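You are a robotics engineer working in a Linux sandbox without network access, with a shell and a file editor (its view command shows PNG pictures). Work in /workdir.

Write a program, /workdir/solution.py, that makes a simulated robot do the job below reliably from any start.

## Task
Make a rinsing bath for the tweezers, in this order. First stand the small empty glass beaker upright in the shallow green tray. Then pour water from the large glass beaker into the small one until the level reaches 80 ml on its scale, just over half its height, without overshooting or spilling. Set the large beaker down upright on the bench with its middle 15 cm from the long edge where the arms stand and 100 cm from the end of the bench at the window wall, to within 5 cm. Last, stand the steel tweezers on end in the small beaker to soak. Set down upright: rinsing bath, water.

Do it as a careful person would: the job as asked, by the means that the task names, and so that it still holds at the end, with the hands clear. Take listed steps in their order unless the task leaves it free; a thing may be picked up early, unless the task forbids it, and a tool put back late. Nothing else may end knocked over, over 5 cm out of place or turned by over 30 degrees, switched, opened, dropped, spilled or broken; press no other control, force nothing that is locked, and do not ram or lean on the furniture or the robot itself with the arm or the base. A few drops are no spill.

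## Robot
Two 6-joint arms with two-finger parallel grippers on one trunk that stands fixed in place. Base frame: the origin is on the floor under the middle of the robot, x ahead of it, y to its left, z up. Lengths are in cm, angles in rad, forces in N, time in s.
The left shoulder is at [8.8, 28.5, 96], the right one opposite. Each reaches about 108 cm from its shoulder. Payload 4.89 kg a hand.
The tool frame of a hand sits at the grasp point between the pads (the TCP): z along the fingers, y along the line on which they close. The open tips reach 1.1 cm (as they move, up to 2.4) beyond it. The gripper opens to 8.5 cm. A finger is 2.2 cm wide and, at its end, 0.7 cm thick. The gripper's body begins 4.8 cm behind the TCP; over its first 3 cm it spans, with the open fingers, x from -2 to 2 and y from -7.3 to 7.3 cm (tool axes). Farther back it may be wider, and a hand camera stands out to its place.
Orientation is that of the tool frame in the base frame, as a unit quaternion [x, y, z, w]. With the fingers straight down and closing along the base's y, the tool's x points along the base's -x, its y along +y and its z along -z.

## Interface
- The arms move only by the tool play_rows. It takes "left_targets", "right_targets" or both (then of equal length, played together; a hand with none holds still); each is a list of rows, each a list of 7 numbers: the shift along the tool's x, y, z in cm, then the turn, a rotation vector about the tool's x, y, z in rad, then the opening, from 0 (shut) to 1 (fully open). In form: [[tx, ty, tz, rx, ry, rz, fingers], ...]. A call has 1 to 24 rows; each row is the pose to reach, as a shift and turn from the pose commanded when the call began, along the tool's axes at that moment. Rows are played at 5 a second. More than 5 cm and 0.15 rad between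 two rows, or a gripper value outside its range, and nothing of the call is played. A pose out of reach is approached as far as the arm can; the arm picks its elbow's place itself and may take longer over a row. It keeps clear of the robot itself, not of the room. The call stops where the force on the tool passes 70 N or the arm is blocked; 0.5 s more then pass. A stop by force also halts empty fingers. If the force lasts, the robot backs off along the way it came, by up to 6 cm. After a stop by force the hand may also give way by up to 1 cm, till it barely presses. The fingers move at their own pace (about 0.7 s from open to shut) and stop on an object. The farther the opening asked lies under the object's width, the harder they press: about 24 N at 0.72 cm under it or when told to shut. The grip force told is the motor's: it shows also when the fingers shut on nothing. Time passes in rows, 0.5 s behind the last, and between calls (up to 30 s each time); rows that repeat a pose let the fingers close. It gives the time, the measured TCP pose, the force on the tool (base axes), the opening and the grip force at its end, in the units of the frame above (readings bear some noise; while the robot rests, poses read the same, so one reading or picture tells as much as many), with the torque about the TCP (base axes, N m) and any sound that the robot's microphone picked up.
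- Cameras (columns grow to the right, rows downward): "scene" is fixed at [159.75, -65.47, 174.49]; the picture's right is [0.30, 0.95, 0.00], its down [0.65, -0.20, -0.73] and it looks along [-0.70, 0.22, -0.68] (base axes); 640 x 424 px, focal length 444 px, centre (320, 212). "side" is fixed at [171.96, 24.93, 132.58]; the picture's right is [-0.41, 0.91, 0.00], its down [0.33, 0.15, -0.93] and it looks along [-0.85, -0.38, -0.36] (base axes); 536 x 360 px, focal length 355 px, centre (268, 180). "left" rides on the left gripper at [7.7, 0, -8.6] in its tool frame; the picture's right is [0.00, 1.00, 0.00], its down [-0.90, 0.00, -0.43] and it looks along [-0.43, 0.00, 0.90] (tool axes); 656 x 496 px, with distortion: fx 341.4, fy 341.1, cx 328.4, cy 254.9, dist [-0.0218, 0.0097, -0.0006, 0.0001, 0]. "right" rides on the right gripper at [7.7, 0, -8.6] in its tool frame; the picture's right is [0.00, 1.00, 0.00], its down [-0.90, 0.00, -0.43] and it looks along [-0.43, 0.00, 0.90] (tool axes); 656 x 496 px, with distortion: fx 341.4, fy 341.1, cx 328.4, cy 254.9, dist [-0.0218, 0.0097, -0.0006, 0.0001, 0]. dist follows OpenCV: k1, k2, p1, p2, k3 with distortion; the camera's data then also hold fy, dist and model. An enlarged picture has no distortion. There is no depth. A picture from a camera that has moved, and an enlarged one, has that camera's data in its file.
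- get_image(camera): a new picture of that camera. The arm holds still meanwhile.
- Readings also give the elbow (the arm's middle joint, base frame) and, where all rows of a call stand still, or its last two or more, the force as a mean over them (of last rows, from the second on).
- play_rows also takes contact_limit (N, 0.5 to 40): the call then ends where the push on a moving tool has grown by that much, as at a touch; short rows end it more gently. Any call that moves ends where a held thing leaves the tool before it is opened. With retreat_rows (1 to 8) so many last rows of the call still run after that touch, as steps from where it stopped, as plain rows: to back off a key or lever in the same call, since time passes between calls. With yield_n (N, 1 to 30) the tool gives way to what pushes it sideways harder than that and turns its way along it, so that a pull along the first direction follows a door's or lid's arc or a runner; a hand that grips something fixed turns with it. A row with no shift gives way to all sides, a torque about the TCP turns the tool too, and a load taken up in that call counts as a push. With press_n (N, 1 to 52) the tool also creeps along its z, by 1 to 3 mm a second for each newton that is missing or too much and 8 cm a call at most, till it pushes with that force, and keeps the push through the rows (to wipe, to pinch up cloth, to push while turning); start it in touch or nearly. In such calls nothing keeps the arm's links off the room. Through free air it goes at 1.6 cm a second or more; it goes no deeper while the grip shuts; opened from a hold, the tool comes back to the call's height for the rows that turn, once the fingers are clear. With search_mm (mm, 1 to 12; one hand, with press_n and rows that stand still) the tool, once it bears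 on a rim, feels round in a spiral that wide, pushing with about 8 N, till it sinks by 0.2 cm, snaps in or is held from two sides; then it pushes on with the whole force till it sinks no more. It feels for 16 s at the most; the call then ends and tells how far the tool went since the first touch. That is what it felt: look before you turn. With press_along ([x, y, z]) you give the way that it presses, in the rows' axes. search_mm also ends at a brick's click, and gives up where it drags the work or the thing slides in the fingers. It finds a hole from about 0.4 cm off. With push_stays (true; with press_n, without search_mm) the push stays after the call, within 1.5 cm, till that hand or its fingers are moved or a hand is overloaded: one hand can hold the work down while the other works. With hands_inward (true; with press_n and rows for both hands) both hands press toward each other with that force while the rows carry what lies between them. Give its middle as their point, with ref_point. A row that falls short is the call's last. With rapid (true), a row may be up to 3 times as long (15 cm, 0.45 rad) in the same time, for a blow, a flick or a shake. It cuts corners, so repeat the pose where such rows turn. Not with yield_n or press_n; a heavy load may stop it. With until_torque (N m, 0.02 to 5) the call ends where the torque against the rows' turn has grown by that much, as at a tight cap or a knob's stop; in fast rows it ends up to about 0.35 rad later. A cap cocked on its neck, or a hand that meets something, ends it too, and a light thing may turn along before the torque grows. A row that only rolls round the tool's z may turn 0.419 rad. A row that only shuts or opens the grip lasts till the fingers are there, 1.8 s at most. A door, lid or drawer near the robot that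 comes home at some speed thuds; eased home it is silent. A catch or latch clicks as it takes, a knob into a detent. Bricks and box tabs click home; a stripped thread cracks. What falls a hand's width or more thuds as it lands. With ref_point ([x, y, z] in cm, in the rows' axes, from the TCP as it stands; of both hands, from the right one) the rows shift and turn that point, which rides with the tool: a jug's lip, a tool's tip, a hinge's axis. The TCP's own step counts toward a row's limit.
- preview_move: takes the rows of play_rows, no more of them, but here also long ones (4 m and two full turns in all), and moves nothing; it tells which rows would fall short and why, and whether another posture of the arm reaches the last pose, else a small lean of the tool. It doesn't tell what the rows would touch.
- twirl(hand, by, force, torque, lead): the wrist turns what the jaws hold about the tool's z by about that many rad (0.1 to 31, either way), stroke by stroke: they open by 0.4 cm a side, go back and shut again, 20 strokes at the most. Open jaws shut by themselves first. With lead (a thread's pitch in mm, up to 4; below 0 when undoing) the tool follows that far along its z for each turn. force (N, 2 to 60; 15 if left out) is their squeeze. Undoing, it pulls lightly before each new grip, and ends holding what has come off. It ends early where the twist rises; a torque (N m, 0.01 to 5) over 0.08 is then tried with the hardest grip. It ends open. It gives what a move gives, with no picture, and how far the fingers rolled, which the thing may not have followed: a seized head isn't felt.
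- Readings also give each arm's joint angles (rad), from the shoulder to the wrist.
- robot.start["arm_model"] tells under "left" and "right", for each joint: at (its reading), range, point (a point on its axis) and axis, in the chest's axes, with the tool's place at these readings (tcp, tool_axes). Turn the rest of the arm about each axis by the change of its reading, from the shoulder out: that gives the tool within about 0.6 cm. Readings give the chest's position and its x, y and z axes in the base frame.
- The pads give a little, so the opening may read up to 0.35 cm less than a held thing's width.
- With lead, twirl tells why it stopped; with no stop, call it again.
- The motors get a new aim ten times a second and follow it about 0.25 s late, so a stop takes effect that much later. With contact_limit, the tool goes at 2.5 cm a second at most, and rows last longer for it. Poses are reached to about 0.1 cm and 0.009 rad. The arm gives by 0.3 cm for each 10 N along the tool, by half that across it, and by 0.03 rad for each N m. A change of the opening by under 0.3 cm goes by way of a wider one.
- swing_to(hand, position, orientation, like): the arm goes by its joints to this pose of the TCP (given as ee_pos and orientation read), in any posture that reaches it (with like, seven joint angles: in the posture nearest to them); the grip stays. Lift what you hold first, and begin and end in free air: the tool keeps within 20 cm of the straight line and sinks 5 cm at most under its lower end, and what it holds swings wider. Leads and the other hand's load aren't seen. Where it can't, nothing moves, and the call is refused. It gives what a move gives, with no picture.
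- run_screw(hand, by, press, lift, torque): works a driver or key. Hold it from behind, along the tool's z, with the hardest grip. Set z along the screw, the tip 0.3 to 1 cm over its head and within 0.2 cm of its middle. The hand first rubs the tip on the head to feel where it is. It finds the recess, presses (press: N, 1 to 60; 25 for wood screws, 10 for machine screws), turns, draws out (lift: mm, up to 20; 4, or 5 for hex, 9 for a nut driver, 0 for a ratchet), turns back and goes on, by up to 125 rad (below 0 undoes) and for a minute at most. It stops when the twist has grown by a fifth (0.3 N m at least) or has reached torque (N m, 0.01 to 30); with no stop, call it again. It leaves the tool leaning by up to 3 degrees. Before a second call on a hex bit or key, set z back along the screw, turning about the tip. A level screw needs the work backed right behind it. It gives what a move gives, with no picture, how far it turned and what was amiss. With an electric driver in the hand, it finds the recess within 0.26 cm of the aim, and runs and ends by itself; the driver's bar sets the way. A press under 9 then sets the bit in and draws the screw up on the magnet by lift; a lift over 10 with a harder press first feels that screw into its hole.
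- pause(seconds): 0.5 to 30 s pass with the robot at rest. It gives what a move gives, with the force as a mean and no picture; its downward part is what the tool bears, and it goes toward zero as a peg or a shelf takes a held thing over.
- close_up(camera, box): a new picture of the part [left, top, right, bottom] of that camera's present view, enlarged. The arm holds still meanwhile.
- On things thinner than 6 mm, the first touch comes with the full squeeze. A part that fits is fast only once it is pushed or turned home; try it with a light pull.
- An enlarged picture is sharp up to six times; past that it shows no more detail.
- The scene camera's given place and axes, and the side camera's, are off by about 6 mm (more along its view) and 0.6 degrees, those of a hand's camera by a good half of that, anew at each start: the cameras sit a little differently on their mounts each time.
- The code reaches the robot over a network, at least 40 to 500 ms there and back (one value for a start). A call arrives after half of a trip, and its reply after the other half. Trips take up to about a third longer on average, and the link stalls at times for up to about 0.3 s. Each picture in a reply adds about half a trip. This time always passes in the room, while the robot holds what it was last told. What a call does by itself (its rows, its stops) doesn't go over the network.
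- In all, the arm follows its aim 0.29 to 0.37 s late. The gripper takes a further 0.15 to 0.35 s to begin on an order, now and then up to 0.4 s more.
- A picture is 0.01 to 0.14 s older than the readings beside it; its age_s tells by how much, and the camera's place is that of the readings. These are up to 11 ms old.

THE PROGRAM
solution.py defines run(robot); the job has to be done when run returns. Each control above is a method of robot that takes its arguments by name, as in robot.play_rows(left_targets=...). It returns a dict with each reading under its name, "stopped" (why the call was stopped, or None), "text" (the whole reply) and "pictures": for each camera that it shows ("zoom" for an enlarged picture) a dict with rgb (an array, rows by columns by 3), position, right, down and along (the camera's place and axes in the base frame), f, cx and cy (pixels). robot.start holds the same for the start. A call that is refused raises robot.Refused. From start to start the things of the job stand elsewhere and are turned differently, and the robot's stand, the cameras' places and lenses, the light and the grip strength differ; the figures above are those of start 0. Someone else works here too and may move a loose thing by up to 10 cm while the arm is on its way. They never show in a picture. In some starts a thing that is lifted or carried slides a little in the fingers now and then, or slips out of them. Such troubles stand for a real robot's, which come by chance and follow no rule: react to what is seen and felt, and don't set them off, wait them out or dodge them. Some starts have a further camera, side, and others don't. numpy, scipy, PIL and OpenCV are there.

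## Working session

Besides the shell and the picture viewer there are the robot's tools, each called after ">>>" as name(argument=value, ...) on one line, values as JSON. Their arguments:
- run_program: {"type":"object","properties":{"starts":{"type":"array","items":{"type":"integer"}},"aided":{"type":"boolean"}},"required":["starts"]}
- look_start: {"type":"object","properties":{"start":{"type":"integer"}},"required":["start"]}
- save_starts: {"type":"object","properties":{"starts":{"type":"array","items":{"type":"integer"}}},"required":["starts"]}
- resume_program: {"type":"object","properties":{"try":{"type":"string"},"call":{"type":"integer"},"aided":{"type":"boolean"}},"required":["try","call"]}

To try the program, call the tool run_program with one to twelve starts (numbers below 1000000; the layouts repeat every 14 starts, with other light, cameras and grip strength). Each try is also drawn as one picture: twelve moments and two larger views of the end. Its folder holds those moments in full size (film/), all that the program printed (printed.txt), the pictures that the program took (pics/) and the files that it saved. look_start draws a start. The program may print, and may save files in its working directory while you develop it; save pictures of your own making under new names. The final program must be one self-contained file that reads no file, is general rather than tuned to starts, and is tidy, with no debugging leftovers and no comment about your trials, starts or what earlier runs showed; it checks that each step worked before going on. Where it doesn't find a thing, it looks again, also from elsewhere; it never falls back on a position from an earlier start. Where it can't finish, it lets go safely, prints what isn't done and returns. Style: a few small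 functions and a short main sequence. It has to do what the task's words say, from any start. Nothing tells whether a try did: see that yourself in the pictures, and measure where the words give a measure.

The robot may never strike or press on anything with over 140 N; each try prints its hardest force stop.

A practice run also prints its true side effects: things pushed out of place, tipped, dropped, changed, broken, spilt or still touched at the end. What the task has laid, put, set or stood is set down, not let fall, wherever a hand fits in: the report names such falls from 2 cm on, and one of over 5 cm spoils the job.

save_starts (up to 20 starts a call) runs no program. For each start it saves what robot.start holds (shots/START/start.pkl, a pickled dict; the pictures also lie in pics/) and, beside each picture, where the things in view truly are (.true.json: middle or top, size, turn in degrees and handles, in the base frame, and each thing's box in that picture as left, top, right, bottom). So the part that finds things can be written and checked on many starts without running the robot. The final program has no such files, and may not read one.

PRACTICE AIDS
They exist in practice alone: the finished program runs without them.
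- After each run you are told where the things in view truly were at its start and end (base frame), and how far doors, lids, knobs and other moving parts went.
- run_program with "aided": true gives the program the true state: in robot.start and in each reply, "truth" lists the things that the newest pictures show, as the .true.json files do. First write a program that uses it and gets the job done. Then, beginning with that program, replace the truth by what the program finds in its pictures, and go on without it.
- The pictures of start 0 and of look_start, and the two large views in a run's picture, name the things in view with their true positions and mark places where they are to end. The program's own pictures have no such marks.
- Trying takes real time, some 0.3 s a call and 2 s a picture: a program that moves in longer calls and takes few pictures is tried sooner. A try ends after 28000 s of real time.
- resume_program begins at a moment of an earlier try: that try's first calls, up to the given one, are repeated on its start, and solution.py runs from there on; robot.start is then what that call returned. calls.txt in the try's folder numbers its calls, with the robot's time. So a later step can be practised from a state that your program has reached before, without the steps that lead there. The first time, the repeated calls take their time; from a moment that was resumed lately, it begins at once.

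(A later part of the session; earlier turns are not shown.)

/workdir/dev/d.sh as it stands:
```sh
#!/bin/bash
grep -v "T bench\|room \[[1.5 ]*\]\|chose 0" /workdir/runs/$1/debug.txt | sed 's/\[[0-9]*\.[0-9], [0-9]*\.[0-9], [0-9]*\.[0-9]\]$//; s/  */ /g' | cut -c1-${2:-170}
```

>>> run_program(starts=[112,113,114,115,116,117,118,119,120,121,124,125])

```text
start 112: the program ran to its end; ended at 436 s after 227 calls; force stops 0; side effects: none; picture: runs/016_start112/film.png
truly, at the start (base frame, cm): small rinsing beaker middle [72.1, 36.2, 78.5], turned -121.0 degrees; good cell tray top [75.4, 1.9, 75.2], turned -168.0 degrees; water beaker middle [87.8, 20.9, 79.7], turned -86.0 degrees; bench back strip top [76.0, -50.0, 75.0], turned 90.0 degrees; steel tweezers middle [65.0, -39.6, 75.4], turned 77.0 degrees; sponge middle [77.0, 47.0, 76.6]; good cell tray middle [75.4, 1.9, 76.3], turned -168.0 degrees
truly, at the end (base frame, cm): small rinsing beaker middle [75.4, 2.0, 78.9], turned -120.0 degrees; good cell tray top [75.4, 1.9, 75.2], turned -169.0 degrees; water beaker middle [77.9, -15.0, 79.7], turned -149.0 degrees; bench back strip top [76.0, -50.0, 75.0], turned 90.0 degrees; steel tweezers middle [75.5, 3.0, 80.7], turned 54.0 degrees; sponge middle [77.0, 47.0, 76.6]
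truly, parts that move: tweezers leg turns from 0 (shut) to 5 (open) degrees: -0 at the start, -0 to 3.5 on the way, -0 at the end; glue gun trigger turns from 0 (shut) to 20 (open) degrees: -0 at the start, -0 to -0 on the way, -0 at the end; sliding cell contact slides from 0 (shut) to 15 (open) mm: 0 at the start, 0 to 0 on the way, 0 at the end; power strip switch turns from -12 (shut) to 12 (open) degrees: 12 at the start, 12 to 12 on the way, 12 at the end; load test key slides from 0 (shut) to 3 (open) mm: -0 at the start, -0 to -0 on the way, -0 at the end
Trying to stand the small beaker in the tray: the small beaker is not where it was seen.
The level stands at 78 ml.
The rinsing bath is made.

start 113: the program ran to its end; ended at 456 s after 291 calls; force stops 0; side effects: none; picture: runs/016_start113/film.png
truly, at the start (base frame, cm): small rinsing beaker middle [54.3, 14.3, 78.5], turned -70.0 degrees; good cell tray top [53.1, -8.6, 75.2], turned -14.0 degrees; water beaker middle [39.0, 6.0, 79.7], turned 114.0 degrees; bench back strip top [41.0, -60.0, 75.0], turned 90.0 degrees; steel tweezers middle [52.1, -43.4, 75.4], turned 96.0 degrees; iron plug middle [70.5, -24.5, 79.6], turned 90.0 degrees; blue sponge bowl middle [55.2, 32.0, 78.4], turned 90.0 degrees; sliding cell contact middle [66.2, 20.3, 78.5], slid to 0.0 (shut 0.0, open 1.5); brown scrap bowl middle [74.0, -36.5, 76.4], turned 90.0 degrees; aluminium heat sink middle [59.5, -39.5, 76.4], turned 102.0 degrees; load test key middle [70.2, 19.0, 77.8], slid to -0.0 (shut 0.0, open 0.3); cell tester middle [68.2, 15.7, 77.1], turned 90.0 degrees; lithium cell middle [68.0, 28.2, 76.3], turned 180.0 degrees; mint pen cup middle [59.5, -50.5, 79.6], turned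 90.0 degrees; sponge middle [42.0, 37.0, 76.6]; lithium cell middle [68.0, 30.8, 76.3], turned 180.0 degrees
truly, at the end (base frame, cm): small rinsing beaker middle [53.1, -8.5, 78.9], turned -80.0 degrees; good cell tray top [53.1, -8.6, 75.2], turned -14.0 degrees; water beaker middle [43.0, -24.3, 79.7], turned -76.0 degrees; bench back strip top [41.0, -60.0, 75.0], turned 90.0 degrees; steel tweezers middle [53.4, -7.8, 80.8], turned 57.0 degrees; mint pen cup middle [59.5, -50.5, 79.6], turned 90.0 degrees; blue sponge bowl middle [55.2, 32.0, 78.4], turned 90.0 degrees; sponge middle [42.0, 37.0, 76.6]; glue gun middle [65.7, -66.7, 76.3], turned 82.0 degrees; glue gun trigger middle [65.6, -66.2, 76.3], turned to -0.0 degrees (shut 0.0, open 20.0); lithium cell middle [68.0, 38.6, 76.3], turned -180.0 degrees; bench rag middle [40.7, 56.3, 75.3], its own corners [[47.6, 48.8, 75.3], [48.0, 62.8, 75.3], [34.1, 63.5, 75.5], [33.7, 49.6, 75.3]], 100% lying open; lithium cell middle [68.0, 36.0, 76.3], turned -180.0 degrees; untested cell tray middle [68.0, 36.0, 76.1], turned 90.0 degrees; lithium cell middle [68.0, 33.4, 76.3], turned 180.0 degrees; lithium cell middle [68.0, 30.8, 76.3], turned 180.0 degrees
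truly, parts that move: sliding cell contact slides from 0 (shut) to 15 (open) mm: 0 at the start, 0 to 0 on the way, 0 at the end; load test key slides from 0 (shut) to 3 (open) mm: -0 at the start, -0 to -0 on the way, -0 at the end; tweezers leg turns from 0 (shut) to 5 (open) degrees: -0 at the start, -0 to 3.6 on the way, -0 at the end; power strip switch turns from -12 (shut) to 12 (open) degrees: 12 at the start, 12 to 12 on the way, 12 at the end; glue gun trigger turns from 0 (shut) to 20 (open) degrees: -0 at the start, -0 to -0 on the way, -0 at the end
Trying to stand the small beaker in the tray: the load has slipped out of the left hand.
The level stands at 80 ml.
Trying to stand the tweezers in the bath: the load has slipped out of the right hand.
Trying to stand the tweezers in the bath: the load has slipped out of the right hand.
The rinsing bath is made.

start 114: the program ran to its end; ended at 443 s after 226 calls; force stops 0; side effects: none; picture: runs/016_start114/film.png
truly, at the start (base frame, cm): small rinsing beaker middle [37.8, 19.7, 78.5], turned 115.0 degrees; good cell tray top [40.9, -12.2, 75.2], turned 87.0 degrees; water beaker middle [47.2, 7.6, 79.7], turned 166.0 degrees; bench back strip top [46.0, -60.0, 75.0], turned 90.0 degrees; good cell tray middle [40.9, -12.2, 76.3], turned 87.0 degrees; iron plug middle [75.5, -24.5, 79.6], turned 90.0 degrees; blue sponge bowl middle [60.2, 32.0, 78.4], turned 90.0 degrees; sliding cell contact middle [71.2, 20.3, 78.5], slid to 0.0 (shut 0.0, open 1.5); power strip switch middle [75.5, -5.0, 78.5], turned to 12.0 degrees (shut -12.0, open 12.0); aluminium heat sink middle [64.5, -39.5, 76.4], turned 102.0 degrees; load test key middle [75.2, 19.0, 77.8], slid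 to -0.0 (shut 0.0, open 0.3); tweezers leg middle [34.1, -31.8, 75.4], turned to -0.0 degrees (shut 0.0, open 5.0); lithium cell middle [73.0, 28.2, 76.3], turned 180.0 degrees; lithium cell middle [73.0, 30.8, 76.3], turned 180.0 degrees; lithium cell middle [73.0, 33.4, 76.3], turned 180.0 degrees; lithium cell middle [73.0, 36.0, 76.3], turned -180.0 degrees
truly, at the end (base frame, cm): small rinsing beaker middle [40.9, -12.3, 78.9], turned 116.0 degrees; good cell tray top [40.9, -12.2, 75.2], turned 87.0 degrees; water beaker middle [48.3, -25.1, 79.7], turned -86.0 degrees; bench back strip top [46.0, -60.0, 75.0], turned 90.0 degrees; steel tweezers middle [41.4, -11.4, 80.8], turned 40.0 degrees; sponge middle [47.0, 37.0, 76.6]; mint pen cup middle [64.5, -50.5, 79.6], turned 90.0 degrees; blue sponge bowl middle [60.2, 32.0, 78.4], turned 90.0 degrees; bench rag middle [45.7, 56.3, 75.3], its own corners [[52.6, 48.8, 75.3], [53.0, 62.8, 75.3], [39.1, 63.5, 75.5], [38.7, 49.6, 75.3]], 100% lying open; glue gun middle [70.7, -66.7, 76.3], turned 82.0 degrees; glue gun trigger middle [70.6, -66.2, 76.3], turned to -0.0 degrees (shut 0.0, open 20.0); lithium cell middle [73.0, 43.8, 76.3], turned -180.0 degrees; lithium cell middle [73.0, 41.2, 76.3], turned 180.0 degrees; lithium cell middle [73.0, 38.6, 76.3], turned -180.0 degrees; lithium cell middle [73.0, 36.0, 76.3], turned -180.0 degrees; untested cell tray middle [73.0, 36.0, 76.1], turned 90.0 degrees
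truly, parts that move: sliding cell contact slides from 0 (shut) to 15 (open) mm: 0 at the start, 0 to 0 on the way, 0 at the end; power strip switch turns from -12 (shut) to 12 (open) degrees: 12 at the start, 12 to 12 on the way, 12 at the end; load test key slides from 0 (shut) to 3 (open) mm: -0 at the start, -0 to -0 on the way, -0 at the end; tweezers leg turns from 0 (shut) to 5 (open) degrees: -0 at the start, -0 to 3 on the way, -0 at the end; glue gun trigger turns from 0 (shut) to 20 (open) degrees: -0 at the start, -0 to -0 on the way, -0 at the end
Trying to pour water up to 80 ml: the load has slipped out of the left hand.
The level stands at 79 ml.
The rinsing bath is made.

start 115: the simulator could not run this start; take another

start 116: the simulator could not run this start; take another

start 117: the program ran to its end; ended at 371 s after 196 calls; force stops 0; side effects: none; picture: runs/016_start117/film.png
truly, at the start (base frame, cm): small rinsing beaker middle [42.1, 18.3, 78.5], turned -105.0 degrees; good cell tray top [50.4, -7.5, 75.2], turned -62.0 degrees; water beaker middle [52.7, 12.1, 79.7], turned 2.0 degrees; bench back strip top [51.0, -65.0, 75.0], turned 90.0 degrees; steel tweezers middle [45.4, -61.4, 75.4], turned -77.0 degrees; blue sponge bowl middle [65.2, 27.0, 78.4], turned 90.0 degrees; sponge middle [52.0, 32.0, 76.6]; sliding cell contact middle [76.2, 15.3, 78.5], slid to 0.0 (shut 0.0, open 1.5); good cell tray middle [50.4, -7.5, 76.3], turned -62.0 degrees; load test key middle [80.2, 14.0, 77.8], slid to -0.0 (shut 0.0, open 0.3); lithium cell middle [78.0, 23.2, 76.3], turned 180.0 degrees; lithium cell middle [78.0, 25.8, 76.3], turned 180.0 degrees; cell tester middle [78.2,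 10.7, 77.1], turned 90.0 degrees
truly, at the end (base frame, cm): small rinsing beaker middle [50.5, -7.2, 78.9], turned -105.0 degrees; good cell tray top [50.4, -7.5, 75.2], turned -62.0 degrees; water beaker middle [53.3, -29.9, 79.7], turned -146.0 degrees; bench back strip top [51.0, -65.0, 75.0], turned 90.0 degrees; steel tweezers middle [50.9, -6.4, 80.8], turned 43.0 degrees; bench rag middle [50.7, 51.3, 75.3], its own corners [[57.6, 43.8, 75.3], [58.0, 57.8, 75.3], [44.1, 58.5, 75.5], [43.7, 44.6, 75.3]], 100% lying open; sponge middle [52.0, 32.0, 76.6]; mint pen cup middle [69.5, -55.5, 79.6], turned 90.0 degrees; blue sponge bowl middle [65.2, 27.0, 78.4], turned 90.0 degrees; glue gun middle [75.7, -71.7, 76.3], turned 82.0 degrees; aluminium heat sink middle [69.5, -44.5, 76.4], turned 102.0 degrees; glue gun trigger middle [75.6, -71.2, 76.3], turned to -0.0 degrees (shut 0.0, open 20.0); lithium cell middle [78.0, 38.8, 76.3], turned -180.0 degrees; lithium cell middle [78.0, 36.2, 76.3], turned 180.0 degrees; lithium cell middle [78.0, 33.6, 76.3], turned -180.0 degrees; lithium cell middle [78.0, 31.0, 76.3], turned -180.0 degrees
truly, parts that move: sliding cell contact slides from 0 (shut) to 15 (open) mm: 0 at the start, 0 to 0 on the way, 0 at the end; load test key slides from 0 (shut) to 3 (open) mm: -0 at the start, -0 to -0 on the way, -0 at the end; tweezers leg turns from 0 (shut) to 5 (open) degrees: -0 at the start, -0 to 1.5 on the way, -0 at the end; glue gun trigger turns from 0 (shut) to 20 (open) degrees: -0 at the start, -0 to -0 on the way, -0 at the end; power strip switch turns from -12 (shut) to 12 (open) degrees: 12 at the start, 12 to 12 on the way, 12 at the end
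The level stands at 79 ml.
The rinsing bath is made.

start 118: the program did not end by itself; ended at 220 s after 160 calls; force stops 0; side effects: none; picture: runs/016_start118/film.png
truly, at the start (base frame, cm): small rinsing beaker middle [35.8, 21.1, 78.5], turned -97.0 degrees; good cell tray top [37.7, -14.5, 75.2], turned 18.0 degrees; water beaker middle [46.1, 13.2, 79.7], turned 90.0 degrees; bench back strip top [46.0, -65.0, 75.0], turned 90.0 degrees; steel tweezers middle [38.3, -51.9, 75.4], turned 29.0 degrees; iron plug middle [75.5, -29.5, 79.6], turned 90.0 degrees; power strip switch middle [75.5, -10.0, 78.5], turned to 12.0 degrees (shut -12.0, open 12.0); aluminium heat sink middle [64.5, -44.5, 76.4], turned 102.0 degrees; good cell tray middle [37.7, -14.5, 76.3], turned 18.0 degrees; blue sponge bowl middle [60.2, 27.0, 78.4], turned 90.0 degrees; brown scrap bowl middle [79.0, -41.5, 76.4], turned 90.0 degrees; sliding cell contact middle [71.2, 15.3, 78.5], slid to 0.0 (shut 0.0, open 1.5); sponge middle [47.0, 32.0, 76.6]; mint pen cup middle [64.5, -55.5, 79.6], turned 90.0 degrees; iron stand middle [88.0, -22.0, 77.1], turned 90.0 degrees; load test key middle [75.2, 14.0, 77.8], slid to -0.0 (shut 0.0, open 0.3)
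truly, at the end (base frame, cm): small rinsing beaker middle [37.6, -14.7, 78.9], turned -102.0 degrees; good cell tray top [37.7, -14.5, 75.2], turned 18.0 degrees; water beaker middle [48.1, -29.9, 79.7], turned -113.0 degrees; bench back strip top [46.0, -65.0, 75.0], turned 90.0 degrees; steel tweezers middle [38.3, -51.9, 75.4], turned 29.0 degrees; tweezers leg middle [39.6, -51.8, 75.4], turned to -0.0 degrees (shut 0.0, open 5.0); mint pen cup middle [64.5, -55.5, 79.6], turned 90.0 degrees; aluminium heat sink middle [64.5, -44.5, 76.4], turned 102.0 degrees; bench rag middle [45.7, 51.3, 75.3], its own corners [[52.6, 43.8, 75.3], [53.0, 57.8, 75.3], [39.1, 58.5, 75.5], [38.7, 44.6, 75.3]], 100% lying open; sponge middle [47.0, 32.0, 76.6]; blue sponge bowl middle [60.2, 27.0, 78.4], turned 90.0 degrees; lithium cell middle [73.0, 33.6, 76.3], turned -180.0 degrees; glue gun middle [70.7, -71.7, 76.3], turned 82.0 degrees; lithium cell middle [73.0, 31.0, 76.3], turned -180.0 degrees; glue gun trigger middle [70.6, -71.2, 76.3], turned to -0.0 degrees (shut 0.0, open 20.0); untested cell tray middle [73.0, 31.0, 76.1], turned 90.0 degrees
truly, parts that move: power strip switch turns from -12 (shut) to 12 (open) degrees: 12 at the start, 12 to 12 on the way, 12 at the end; sliding cell contact slides from 0 (shut) to 15 (open) mm: 0 at the start, 0 to 0 on the way, 0 at the end; load test key slides from 0 (shut) to 3 (open) mm: -0 at the start, -0 to -0 on the way, -0 at the end; tweezers leg turns from 0 (shut) to 5 (open) degrees: -0 at the start, -0 to -0 on the way, -0 at the end; glue gun trigger turns from 0 (shut) to 20 (open) degrees: -0 at the start, -0 to -0 on the way, -0 at the end
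The level stands at 78 ml.

start 119: the program ran to its end; ended at 323 s after 188 calls; force stops 0; side effects: none; picture: runs/016_start119/film.png
truly, at the start (base frame, cm): small rinsing beaker middle [35.0, 21.5, 78.5], turned 55.0 degrees; good cell tray top [51.3, -5.8, 75.2], turned 133.0 degrees; water beaker middle [53.4, 14.0, 79.7], turned 70.0 degrees; bench back strip top [41.0, -60.0, 75.0], turned 90.0 degrees; steel tweezers middle [43.3, -48.4, 75.4], turned 72.0 degrees; iron plug middle [70.5, -24.5, 79.6], turned 90.0 degrees; aluminium heat sink middle [59.5, -39.5, 76.4], turned 102.0 degrees; sliding cell contact middle [66.2, 20.3, 78.5], slid to 0.0 (shut 0.0, open 1.5); blue sponge bowl middle [55.2, 32.0, 78.4], turned 90.0 degrees; mint pen cup middle [59.5, -50.5, 79.6], turned 90.0 degrees; load test key middle [70.2, 19.0, 77.8], slid to -0.0 (shut 0.0, open 0.3); brown scrap bowl middle [74.0, -36.5, 76.4], turned 90.0 degrees; cell tester middle [68.2, 15.8, 77.1], turned 90.0 degrees; lithium cell middle [68.0, 28.2, 76.3], turned -180.0 degrees; lithium cell middle [68.0, 30.8, 76.3], turned -180.0 degrees; lithium cell middle [68.0, 33.4, 76.3], turned -180.0 degrees
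truly, at the end (base frame, cm): small rinsing beaker middle [51.1, -5.8, 78.9], turned 55.0 degrees; good cell tray top [51.3, -5.8, 75.2], turned 133.0 degrees; water beaker middle [42.9, -24.7, 79.7], turned -73.0 degrees; bench back strip top [41.0, -60.0, 75.0], turned 90.0 degrees; steel tweezers middle [51.5, -4.7, 80.8], turned 44.0 degrees; mint pen cup middle [59.5, -50.5, 79.6], turned 90.0 degrees; blue sponge bowl middle [55.2, 32.0, 78.4], turned 90.0 degrees; sponge middle [42.0, 37.0, 76.6]; glue gun middle [65.8, -66.6, 76.3], turned 82.0 degrees; glue gun trigger middle [65.6, -66.2, 76.3], turned to -0.0 degrees (shut 0.0, open 20.0); lithium cell middle [68.0, 43.8, 76.3], turned -180.0 degrees; lithium cell middle [68.0, 41.2, 76.3], turned -180.0 degrees; lithium cell middle [68.0, 38.6, 76.3], turned -180.0 degrees; bench rag middle [40.6, 56.3, 75.3], its own corners [[47.6, 48.8, 75.3], [47.9, 62.8, 75.3], [34.1, 63.6, 75.5], [33.7, 49.6, 75.3]], 100% lying open; lithium cell middle [68.0, 36.0, 76.3], turned -180.0 degrees; untested cell tray middle [68.0, 36.0, 76.1], turned 90.0 degrees
truly, parts that move: sliding cell contact slides from 0 (shut) to 15 (open) mm: 0 at the start, 0 to 0 on the way, 0 at the end; load test key slides from 0 (shut) to 3 (open) mm: -0 at the start, -0 to -0 on the way, -0 at the end; tweezers leg turns from 0 (shut) to 5 (open) degrees: -0 at the start, -0 to 3.2 on the way, -0 at the end; power strip switch turns from -12 (shut) to 12 (open) degrees: 12 at the start, 12 to 12 on the way, 12 at the end; glue gun trigger turns from 0 (shut) to 20 (open) degrees: -0 at the start, -0 to -0 on the way, -0 at the end
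The level stands at 79 ml.
The rinsing bath is made.

start 120: the simulator could not run this start; take another

start 121: the simulator could not run this start; take another

start 124: the simulator could not run this start; take another

start 125: the program ran to its end; ended at 301 s after 215 calls; force stops 0; side effects: none; picture: runs/016_start125/film.png
truly, at the start (base frame, cm): small rinsing beaker middle [43.1, 19.9, 78.5], turned -11.0 degrees; good cell tray top [42.7, -12.7, 75.2], turned -73.0 degrees; water beaker middle [43.0, 8.9, 79.7], turned 82.0 degrees; bench back strip top [46.0, -65.0, 75.0], turned 90.0 degrees; steel tweezers middle [43.8, -38.7, 75.4], turned 162.0 degrees; blue sponge bowl middle [60.2, 27.0, 78.4], turned 90.0 degrees; sliding cell contact middle [71.2, 15.3, 78.5], slid to 0.0 (shut 0.0, open 1.5); lithium cell middle [73.0, 25.8, 76.3], turned 180.0 degrees; lithium cell middle [73.0, 28.4, 76.3], turned 180.0 degrees; lithium cell middle [73.0, 23.2, 76.3], turned 180.0 degrees; lithium cell middle [73.0, 31.0, 76.3], turned -180.0 degrees; lithium cell middle [73.0, 33.6, 76.3], turned -180.0 degrees; untested cell tray middle [73.0, 31.0, 76.1], turned 90.0 degrees; lithium cell middle [73.0, 36.2, 76.3], turned 180.0 degrees; load test key middle [75.2, 14.0, 77.8], slid to -0.0 (shut 0.0, open 0.3); lithium cell middle [73.0, 38.8, 76.3], turned -180.0 degrees
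truly, at the end (base frame, cm): small rinsing beaker middle [42.6, -12.9, 78.9], turned -44.0 degrees; good cell tray top [42.7, -12.7, 75.2], turned -73.0 degrees; water beaker middle [48.1, -30.0, 79.7], turned -110.0 degrees; bench back strip top [46.0, -65.0, 75.0], turned 90.0 degrees; steel tweezers middle [43.1, -12.2, 80.8], turned 46.0 degrees; mint pen cup middle [64.5, -55.5, 79.6], turned 90.0 degrees; bench rag middle [45.7, 51.3, 75.3], its own corners [[52.6, 43.8, 75.3], [53.0, 57.8, 75.3], [39.1, 58.5, 75.5], [38.7, 44.6, 75.3]], 100% lying open; sponge middle [47.0, 32.0, 76.6]; blue sponge bowl middle [60.2, 27.0, 78.4], turned 90.0 degrees; glue gun middle [70.7, -71.7, 76.3], turned 82.0 degrees; glue gun trigger middle [70.6, -71.2, 76.3], turned to -0.0 degrees (shut 0.0, open 20.0); aluminium heat sink middle [64.5, -44.5, 76.4], turned 102.0 degrees; lithium cell middle [73.0, 38.8, 76.3], turned -180.0 degrees; lithium cell middle [73.0, 36.2, 76.3], turned 180.0 degrees; lithium cell middle [73.0, 33.6, 76.3], turned -180.0 degrees; lithium cell middle [73.0, 31.0, 76.3], turned -180.0 degrees
truly, parts that move: sliding cell contact slides from 0 (shut) to 15 (open) mm: 0 at the start, 0 to 0 on the way, 0 at the end; load test key slides from 0 (shut) to 3 (open) mm: -0 at the start, -0 to -0 on the way, -0 at the end; tweezers leg turns from 0 (shut) to 5 (open) degrees: -0 at the start, -0 to 4.8 on the way, -0 at the end; power strip switch turns from -12 (shut) to 12 (open) degrees: 12 at the start, 12 to 12 on the way, 12 at the end; glue gun trigger turns from 0 (shut) to 20 (open) degrees: -0 at the start, -0 to -0 on the way, -0 at the end
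The level stands at 78 ml.
The rinsing bath is made.
```

```bash
cd /workdir; ls -la runs | grep 016; for i in 115 116 118 120 121 124; do echo "== $i"; ls runs/016_start$i 2>/dev/null | tr '\n' ' '; tail -3 runs/016_start$i/calls.txt 2>/dev/null; tail -4 runs/016_start$i/debug.txt 2>/dev/null | cut -c1-160; cat runs/016_start$i/printed.txt 2>/dev/null | tail -5; done; df -h /workdir /tmp | cat; du -sh runs; free -m
```

```text
drwxr-xr-x  4 agent agent 4096 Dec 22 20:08 016_start112
drwxr-xr-x  4 agent agent 4096 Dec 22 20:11 016_start113
drwxr-xr-x  4 agent agent 4096 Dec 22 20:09 016_start114
drwxr-xr-x  4 agent agent 4096 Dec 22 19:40 016_start115
drwxr-xr-x  4 agent agent 4096 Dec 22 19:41 016_start116
drwxr-xr-x  4 agent agent 4096 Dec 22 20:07 016_start117
drwxr-xr-x  4 agent agent 4096 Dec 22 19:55 016_start118
drwxr-xr-x  4 agent agent 4096 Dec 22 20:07 016_start119
drwxr-xr-x  4 agent agent 4096 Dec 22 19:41 016_start120
drwxr-xr-x  4 agent agent 4096 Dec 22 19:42 016_start121
drwxr-xr-x  4 agent agent 4096 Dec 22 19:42 016_start124
drwxr-xr-x  4 agent agent 4096 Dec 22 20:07 016_start125
== 115
debug.txt pics printed.txt solution.py 169  254.2 pinch 0.38
170  257.3 room [1.5 1.5 1.5 1.5 1.5 1.5 1.5 1.5 1.5 1.5 1.5]
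171  257.3 chose 0
173  264.2 room [1.5 1.5 1.5 1.5 1.5 1.5]
The level stands at 80 ml.
== 116
debug.txt pics printed.txt solution.py 156  234.7 tweezers [ 46.65 -51.8 ] 28.0 0.6 True
156  234.7 room [1.5 1.5 1.5 1.5 1.5 1.5 1.5 1.5 1.5 1.5 1.5 1.5 1.5 1.5 1.5 1.5 1.5 1.5 1.5 1.5]
157  234.7 chose 0
160  241.0 tweezers [ 46.75 -51.75] 27.0 0.72 True
The level stands at 80 ml.
== 118
calls.txt debug.txt film film.png pics printed.txt solution.py 158 217.0 s preview_move
159 220.3 s play_rows
160 220.4 s get_image
152  214.2 room [1.5 1.5 1.5 1.5 1.5]
153  214.2 chose 0
156  216.7 room [1.5 1.5 1.5 1.5 1.5]
157  216.7 chose 0
The level stands at 78 ml.
== 120
debug.txt pics printed.txt solution.py 145  227.3 measure large beaker [ 47.9 -25.3] [-0.1 -0.3] 0.7
148  234.3 room [1.5 1.5 1.5 1.5 1.5]
149  234.3 chose 0
152  237.4 room [1.5 1.5 1.5 1.5 1.5]
The level stands at 81 ml.
== 121
debug.txt pics printed.txt solution.py 151  212.6 chose 0
154  216.3 tweezers [ 34.3 -25.5] 276.0 0.53 True
154  216.3 room [1.5 1.5 1.5 1.5 1.5 1.5 1.5 1.5 1.5 1.5 1.5 1.5 1.5 1.5 1.5 1.5 1.5 1.5 1.5 1.5]
155  216.3 chose 0
The level stands at 80 ml.
== 124
debug.txt pics printed.txt solution.py 168  226.2    preview left hand would fall short: row 8, 9, 10, 11, 12, 13, 14, 15, 16, 17, 18, 19, 22 (row 8: joint 3 at its end (1 is at the shoulder); short 
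171  240.1    stopped stopped in row 9 (left hand): the force on the tool changed by as much as was asked; the c
172  240.1 hold left [-0.  0. -0.] 0.0 0.84 unmoved 0.84  gap 6.76
172  240.1 set down True 0.06
Trying to stand the small beaker in the tray: the small beaker is not where it was seen.
The level stands at 78 ml.
Filesystem      Size  Used Avail Use% Mounted on
/dev/vda        252G  6.6G   75G   9% /
/dev/vda        252G  6.6G   75G   9% /
4.9G	runs
               total        used        free      shared  buff/cache   available
Mem:            3984         292        3784          13          62        3691
Swap:              0           0           0
```

```bash
cd /workdir; dev/d.sh 016_start113 150 | sed -n '4,26p'; echo; dev/d.sh 016_start114 150 | sed -n '17,44p'
```

```text
 39 35.7 find large beaker [38.9 6.25] 0.65 next 0.19
 39 35.7 find small beaker [54.5 14.45] 0.48 next 0.22
 39 35.7 tray [53. -8.44 -0.24] 0.97 1.29
 43 41.3 measure small beaker [54.35 14.2 ] [-0.15 -0.25] 0.9
 43 41.3 spout 112.0 0.65 0.26
 49 53.3 measure small beaker [54.2 14.2] [-0.15 0. ] 0.77
 52 58.1 hold left [-0. 0.05 0.1 ] -2.01 0.84 unmoved 0.83 gap 8.52
 54 63.3 stopped stopped in row 11 (left hand): the held thing left the tool; the commanded pose is now the
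 54 63.3 SETBACK the load has slipped out of the left hand
 68 76.3 find large beaker [38.9 6.25] 0.66 next 0.19
 68 76.3 find small beaker [54.7 14.35] 0.5 next 0.22
 68 76.3 tray [52.94 -8.44 -0.24] 0.97 1.33
 72 81.8 measure small beaker [54.55 14.05] [-0.15 -0.3 ] 0.89
 72 81.8 spout 102.0 0.58 0.25
 77 91.8 measure small beaker [54.45 14.1 ] [-0.1 0.05] 0.78
 80 96.6 hold left [0.1 0.05 0.15] -0.86 0.86 unmoved 0.87 gap 8.49
 83 102.3 hold left [0.1 0.1 0.15] -1.72 0.84 unmoved 0.84 gap 5.59
 87 106.9 tray [53.12 -8.63 -0.27] 0.93 0.26
 88 106.9 hold left [0.1 0.1 0.15] -1.72 0.82 unmoved 0.81 gap 5.59
 92 117.2 stopped stopped in row 9 (left hand): the force on the tool changed by as much as was asked; the c
 93 117.2 hold left [0.1 0.1 0.15] -1.15 0.87 unmoved 0.88 gap 5.59
 93 117.2 set down True -0.12
 99 127.6 tray [52.93 -8.57 -0.24] 0.98 0.2

 69 114.6 tray [ 41.01 -12.44 1.49] 0.94 0.34
 73 119.2 measure small beaker [ 41.11 -12.24] [0.1 0.2] 0.88
 81 129.9 find large beaker [47.25 7.6 ] 0.62 next 0.18
 85 135.7 measure large beaker [47.25 7.55] [ 0. -0.05] 0.8
 85 135.7 spout 348.0 0.64 0.24
 90 145.1 measure large beaker [47.1 7.6] [-0.15 0.05] 0.8
 93 151.7 hold left [-0. 0.1 -0.05] -0.29 0.86 unmoved 0.85 gap 8.52
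 95 158.4 stopped stopped in row 12 (left hand): the held thing left the tool; the commanded pose is now the
 95 158.4 SETBACK the load has slipped out of the left hand
105 171.5 tray [ 40.99 -11.99 -1.6 ] 0.94 1.31
109 176.0 measure small beaker [ 41.09 -12.24] [ 0.1 -0.25] 0.88
117 186.3 find large beaker [48.45 7.7 ] 0.63 next 0.21
121 192.1 measure large beaker [48.5 7.6] [ 0.05 -0.1 ] 0.82
121 192.1 spout 342.0 0.58 0.21
126 201.3 measure large beaker [48.35 7.7 ] [-0.15 0.1 ] 0.79
129 208.0 hold left [-0. 0.05 0. ] -0.57 0.84 unmoved 0.84 gap 8.52
132 214.4 hold left [ 0.15 0.1 -0.4 ] -0.57 0.78 unmoved 0.76 gap 6.97
132 214.4 water 4.74 0.79
136 224.6 preview right hand would fall short: row 20, 21, 22, 23 (row 20: the arm would meet the robot's body; short by 0.7 cm and 0.0 rad; no clear 
137 224.6 preview right hand would fall short: row 19, 20, 21, 22 (row 19: the arm would meet the robot's body; short by 0.5 cm and 0.0 rad; no clear 
138 224.6 chose 1
145 238.9 bath [-0.1 0.25] 0.64
146 238.9 hold left [ 0.05 0. -0.5 ] -0.57 0.81 unmoved 0.74 SLID gap 6.97
146 238.9 near left 3.86
148 247.0 hold left [-0. 0. -0.] 0.0 0.83 unmoved 0.83 gap 6.97
149 247.0 bath [-0.1 0.2] 0.63
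149 247.0 near left 3.86
151 257.9 near left 4.01
```

```bash
cd /workdir; wc -l dev/main.py solution.py; free -m; nproc
```

```text
 1008 dev/main.py
 1055 solution.py
 2063 total
               total        used        free      shared  buff/cache   available
Mem:            3984         295        3779          13          67        3688
Swap:              0           0           0
2
```

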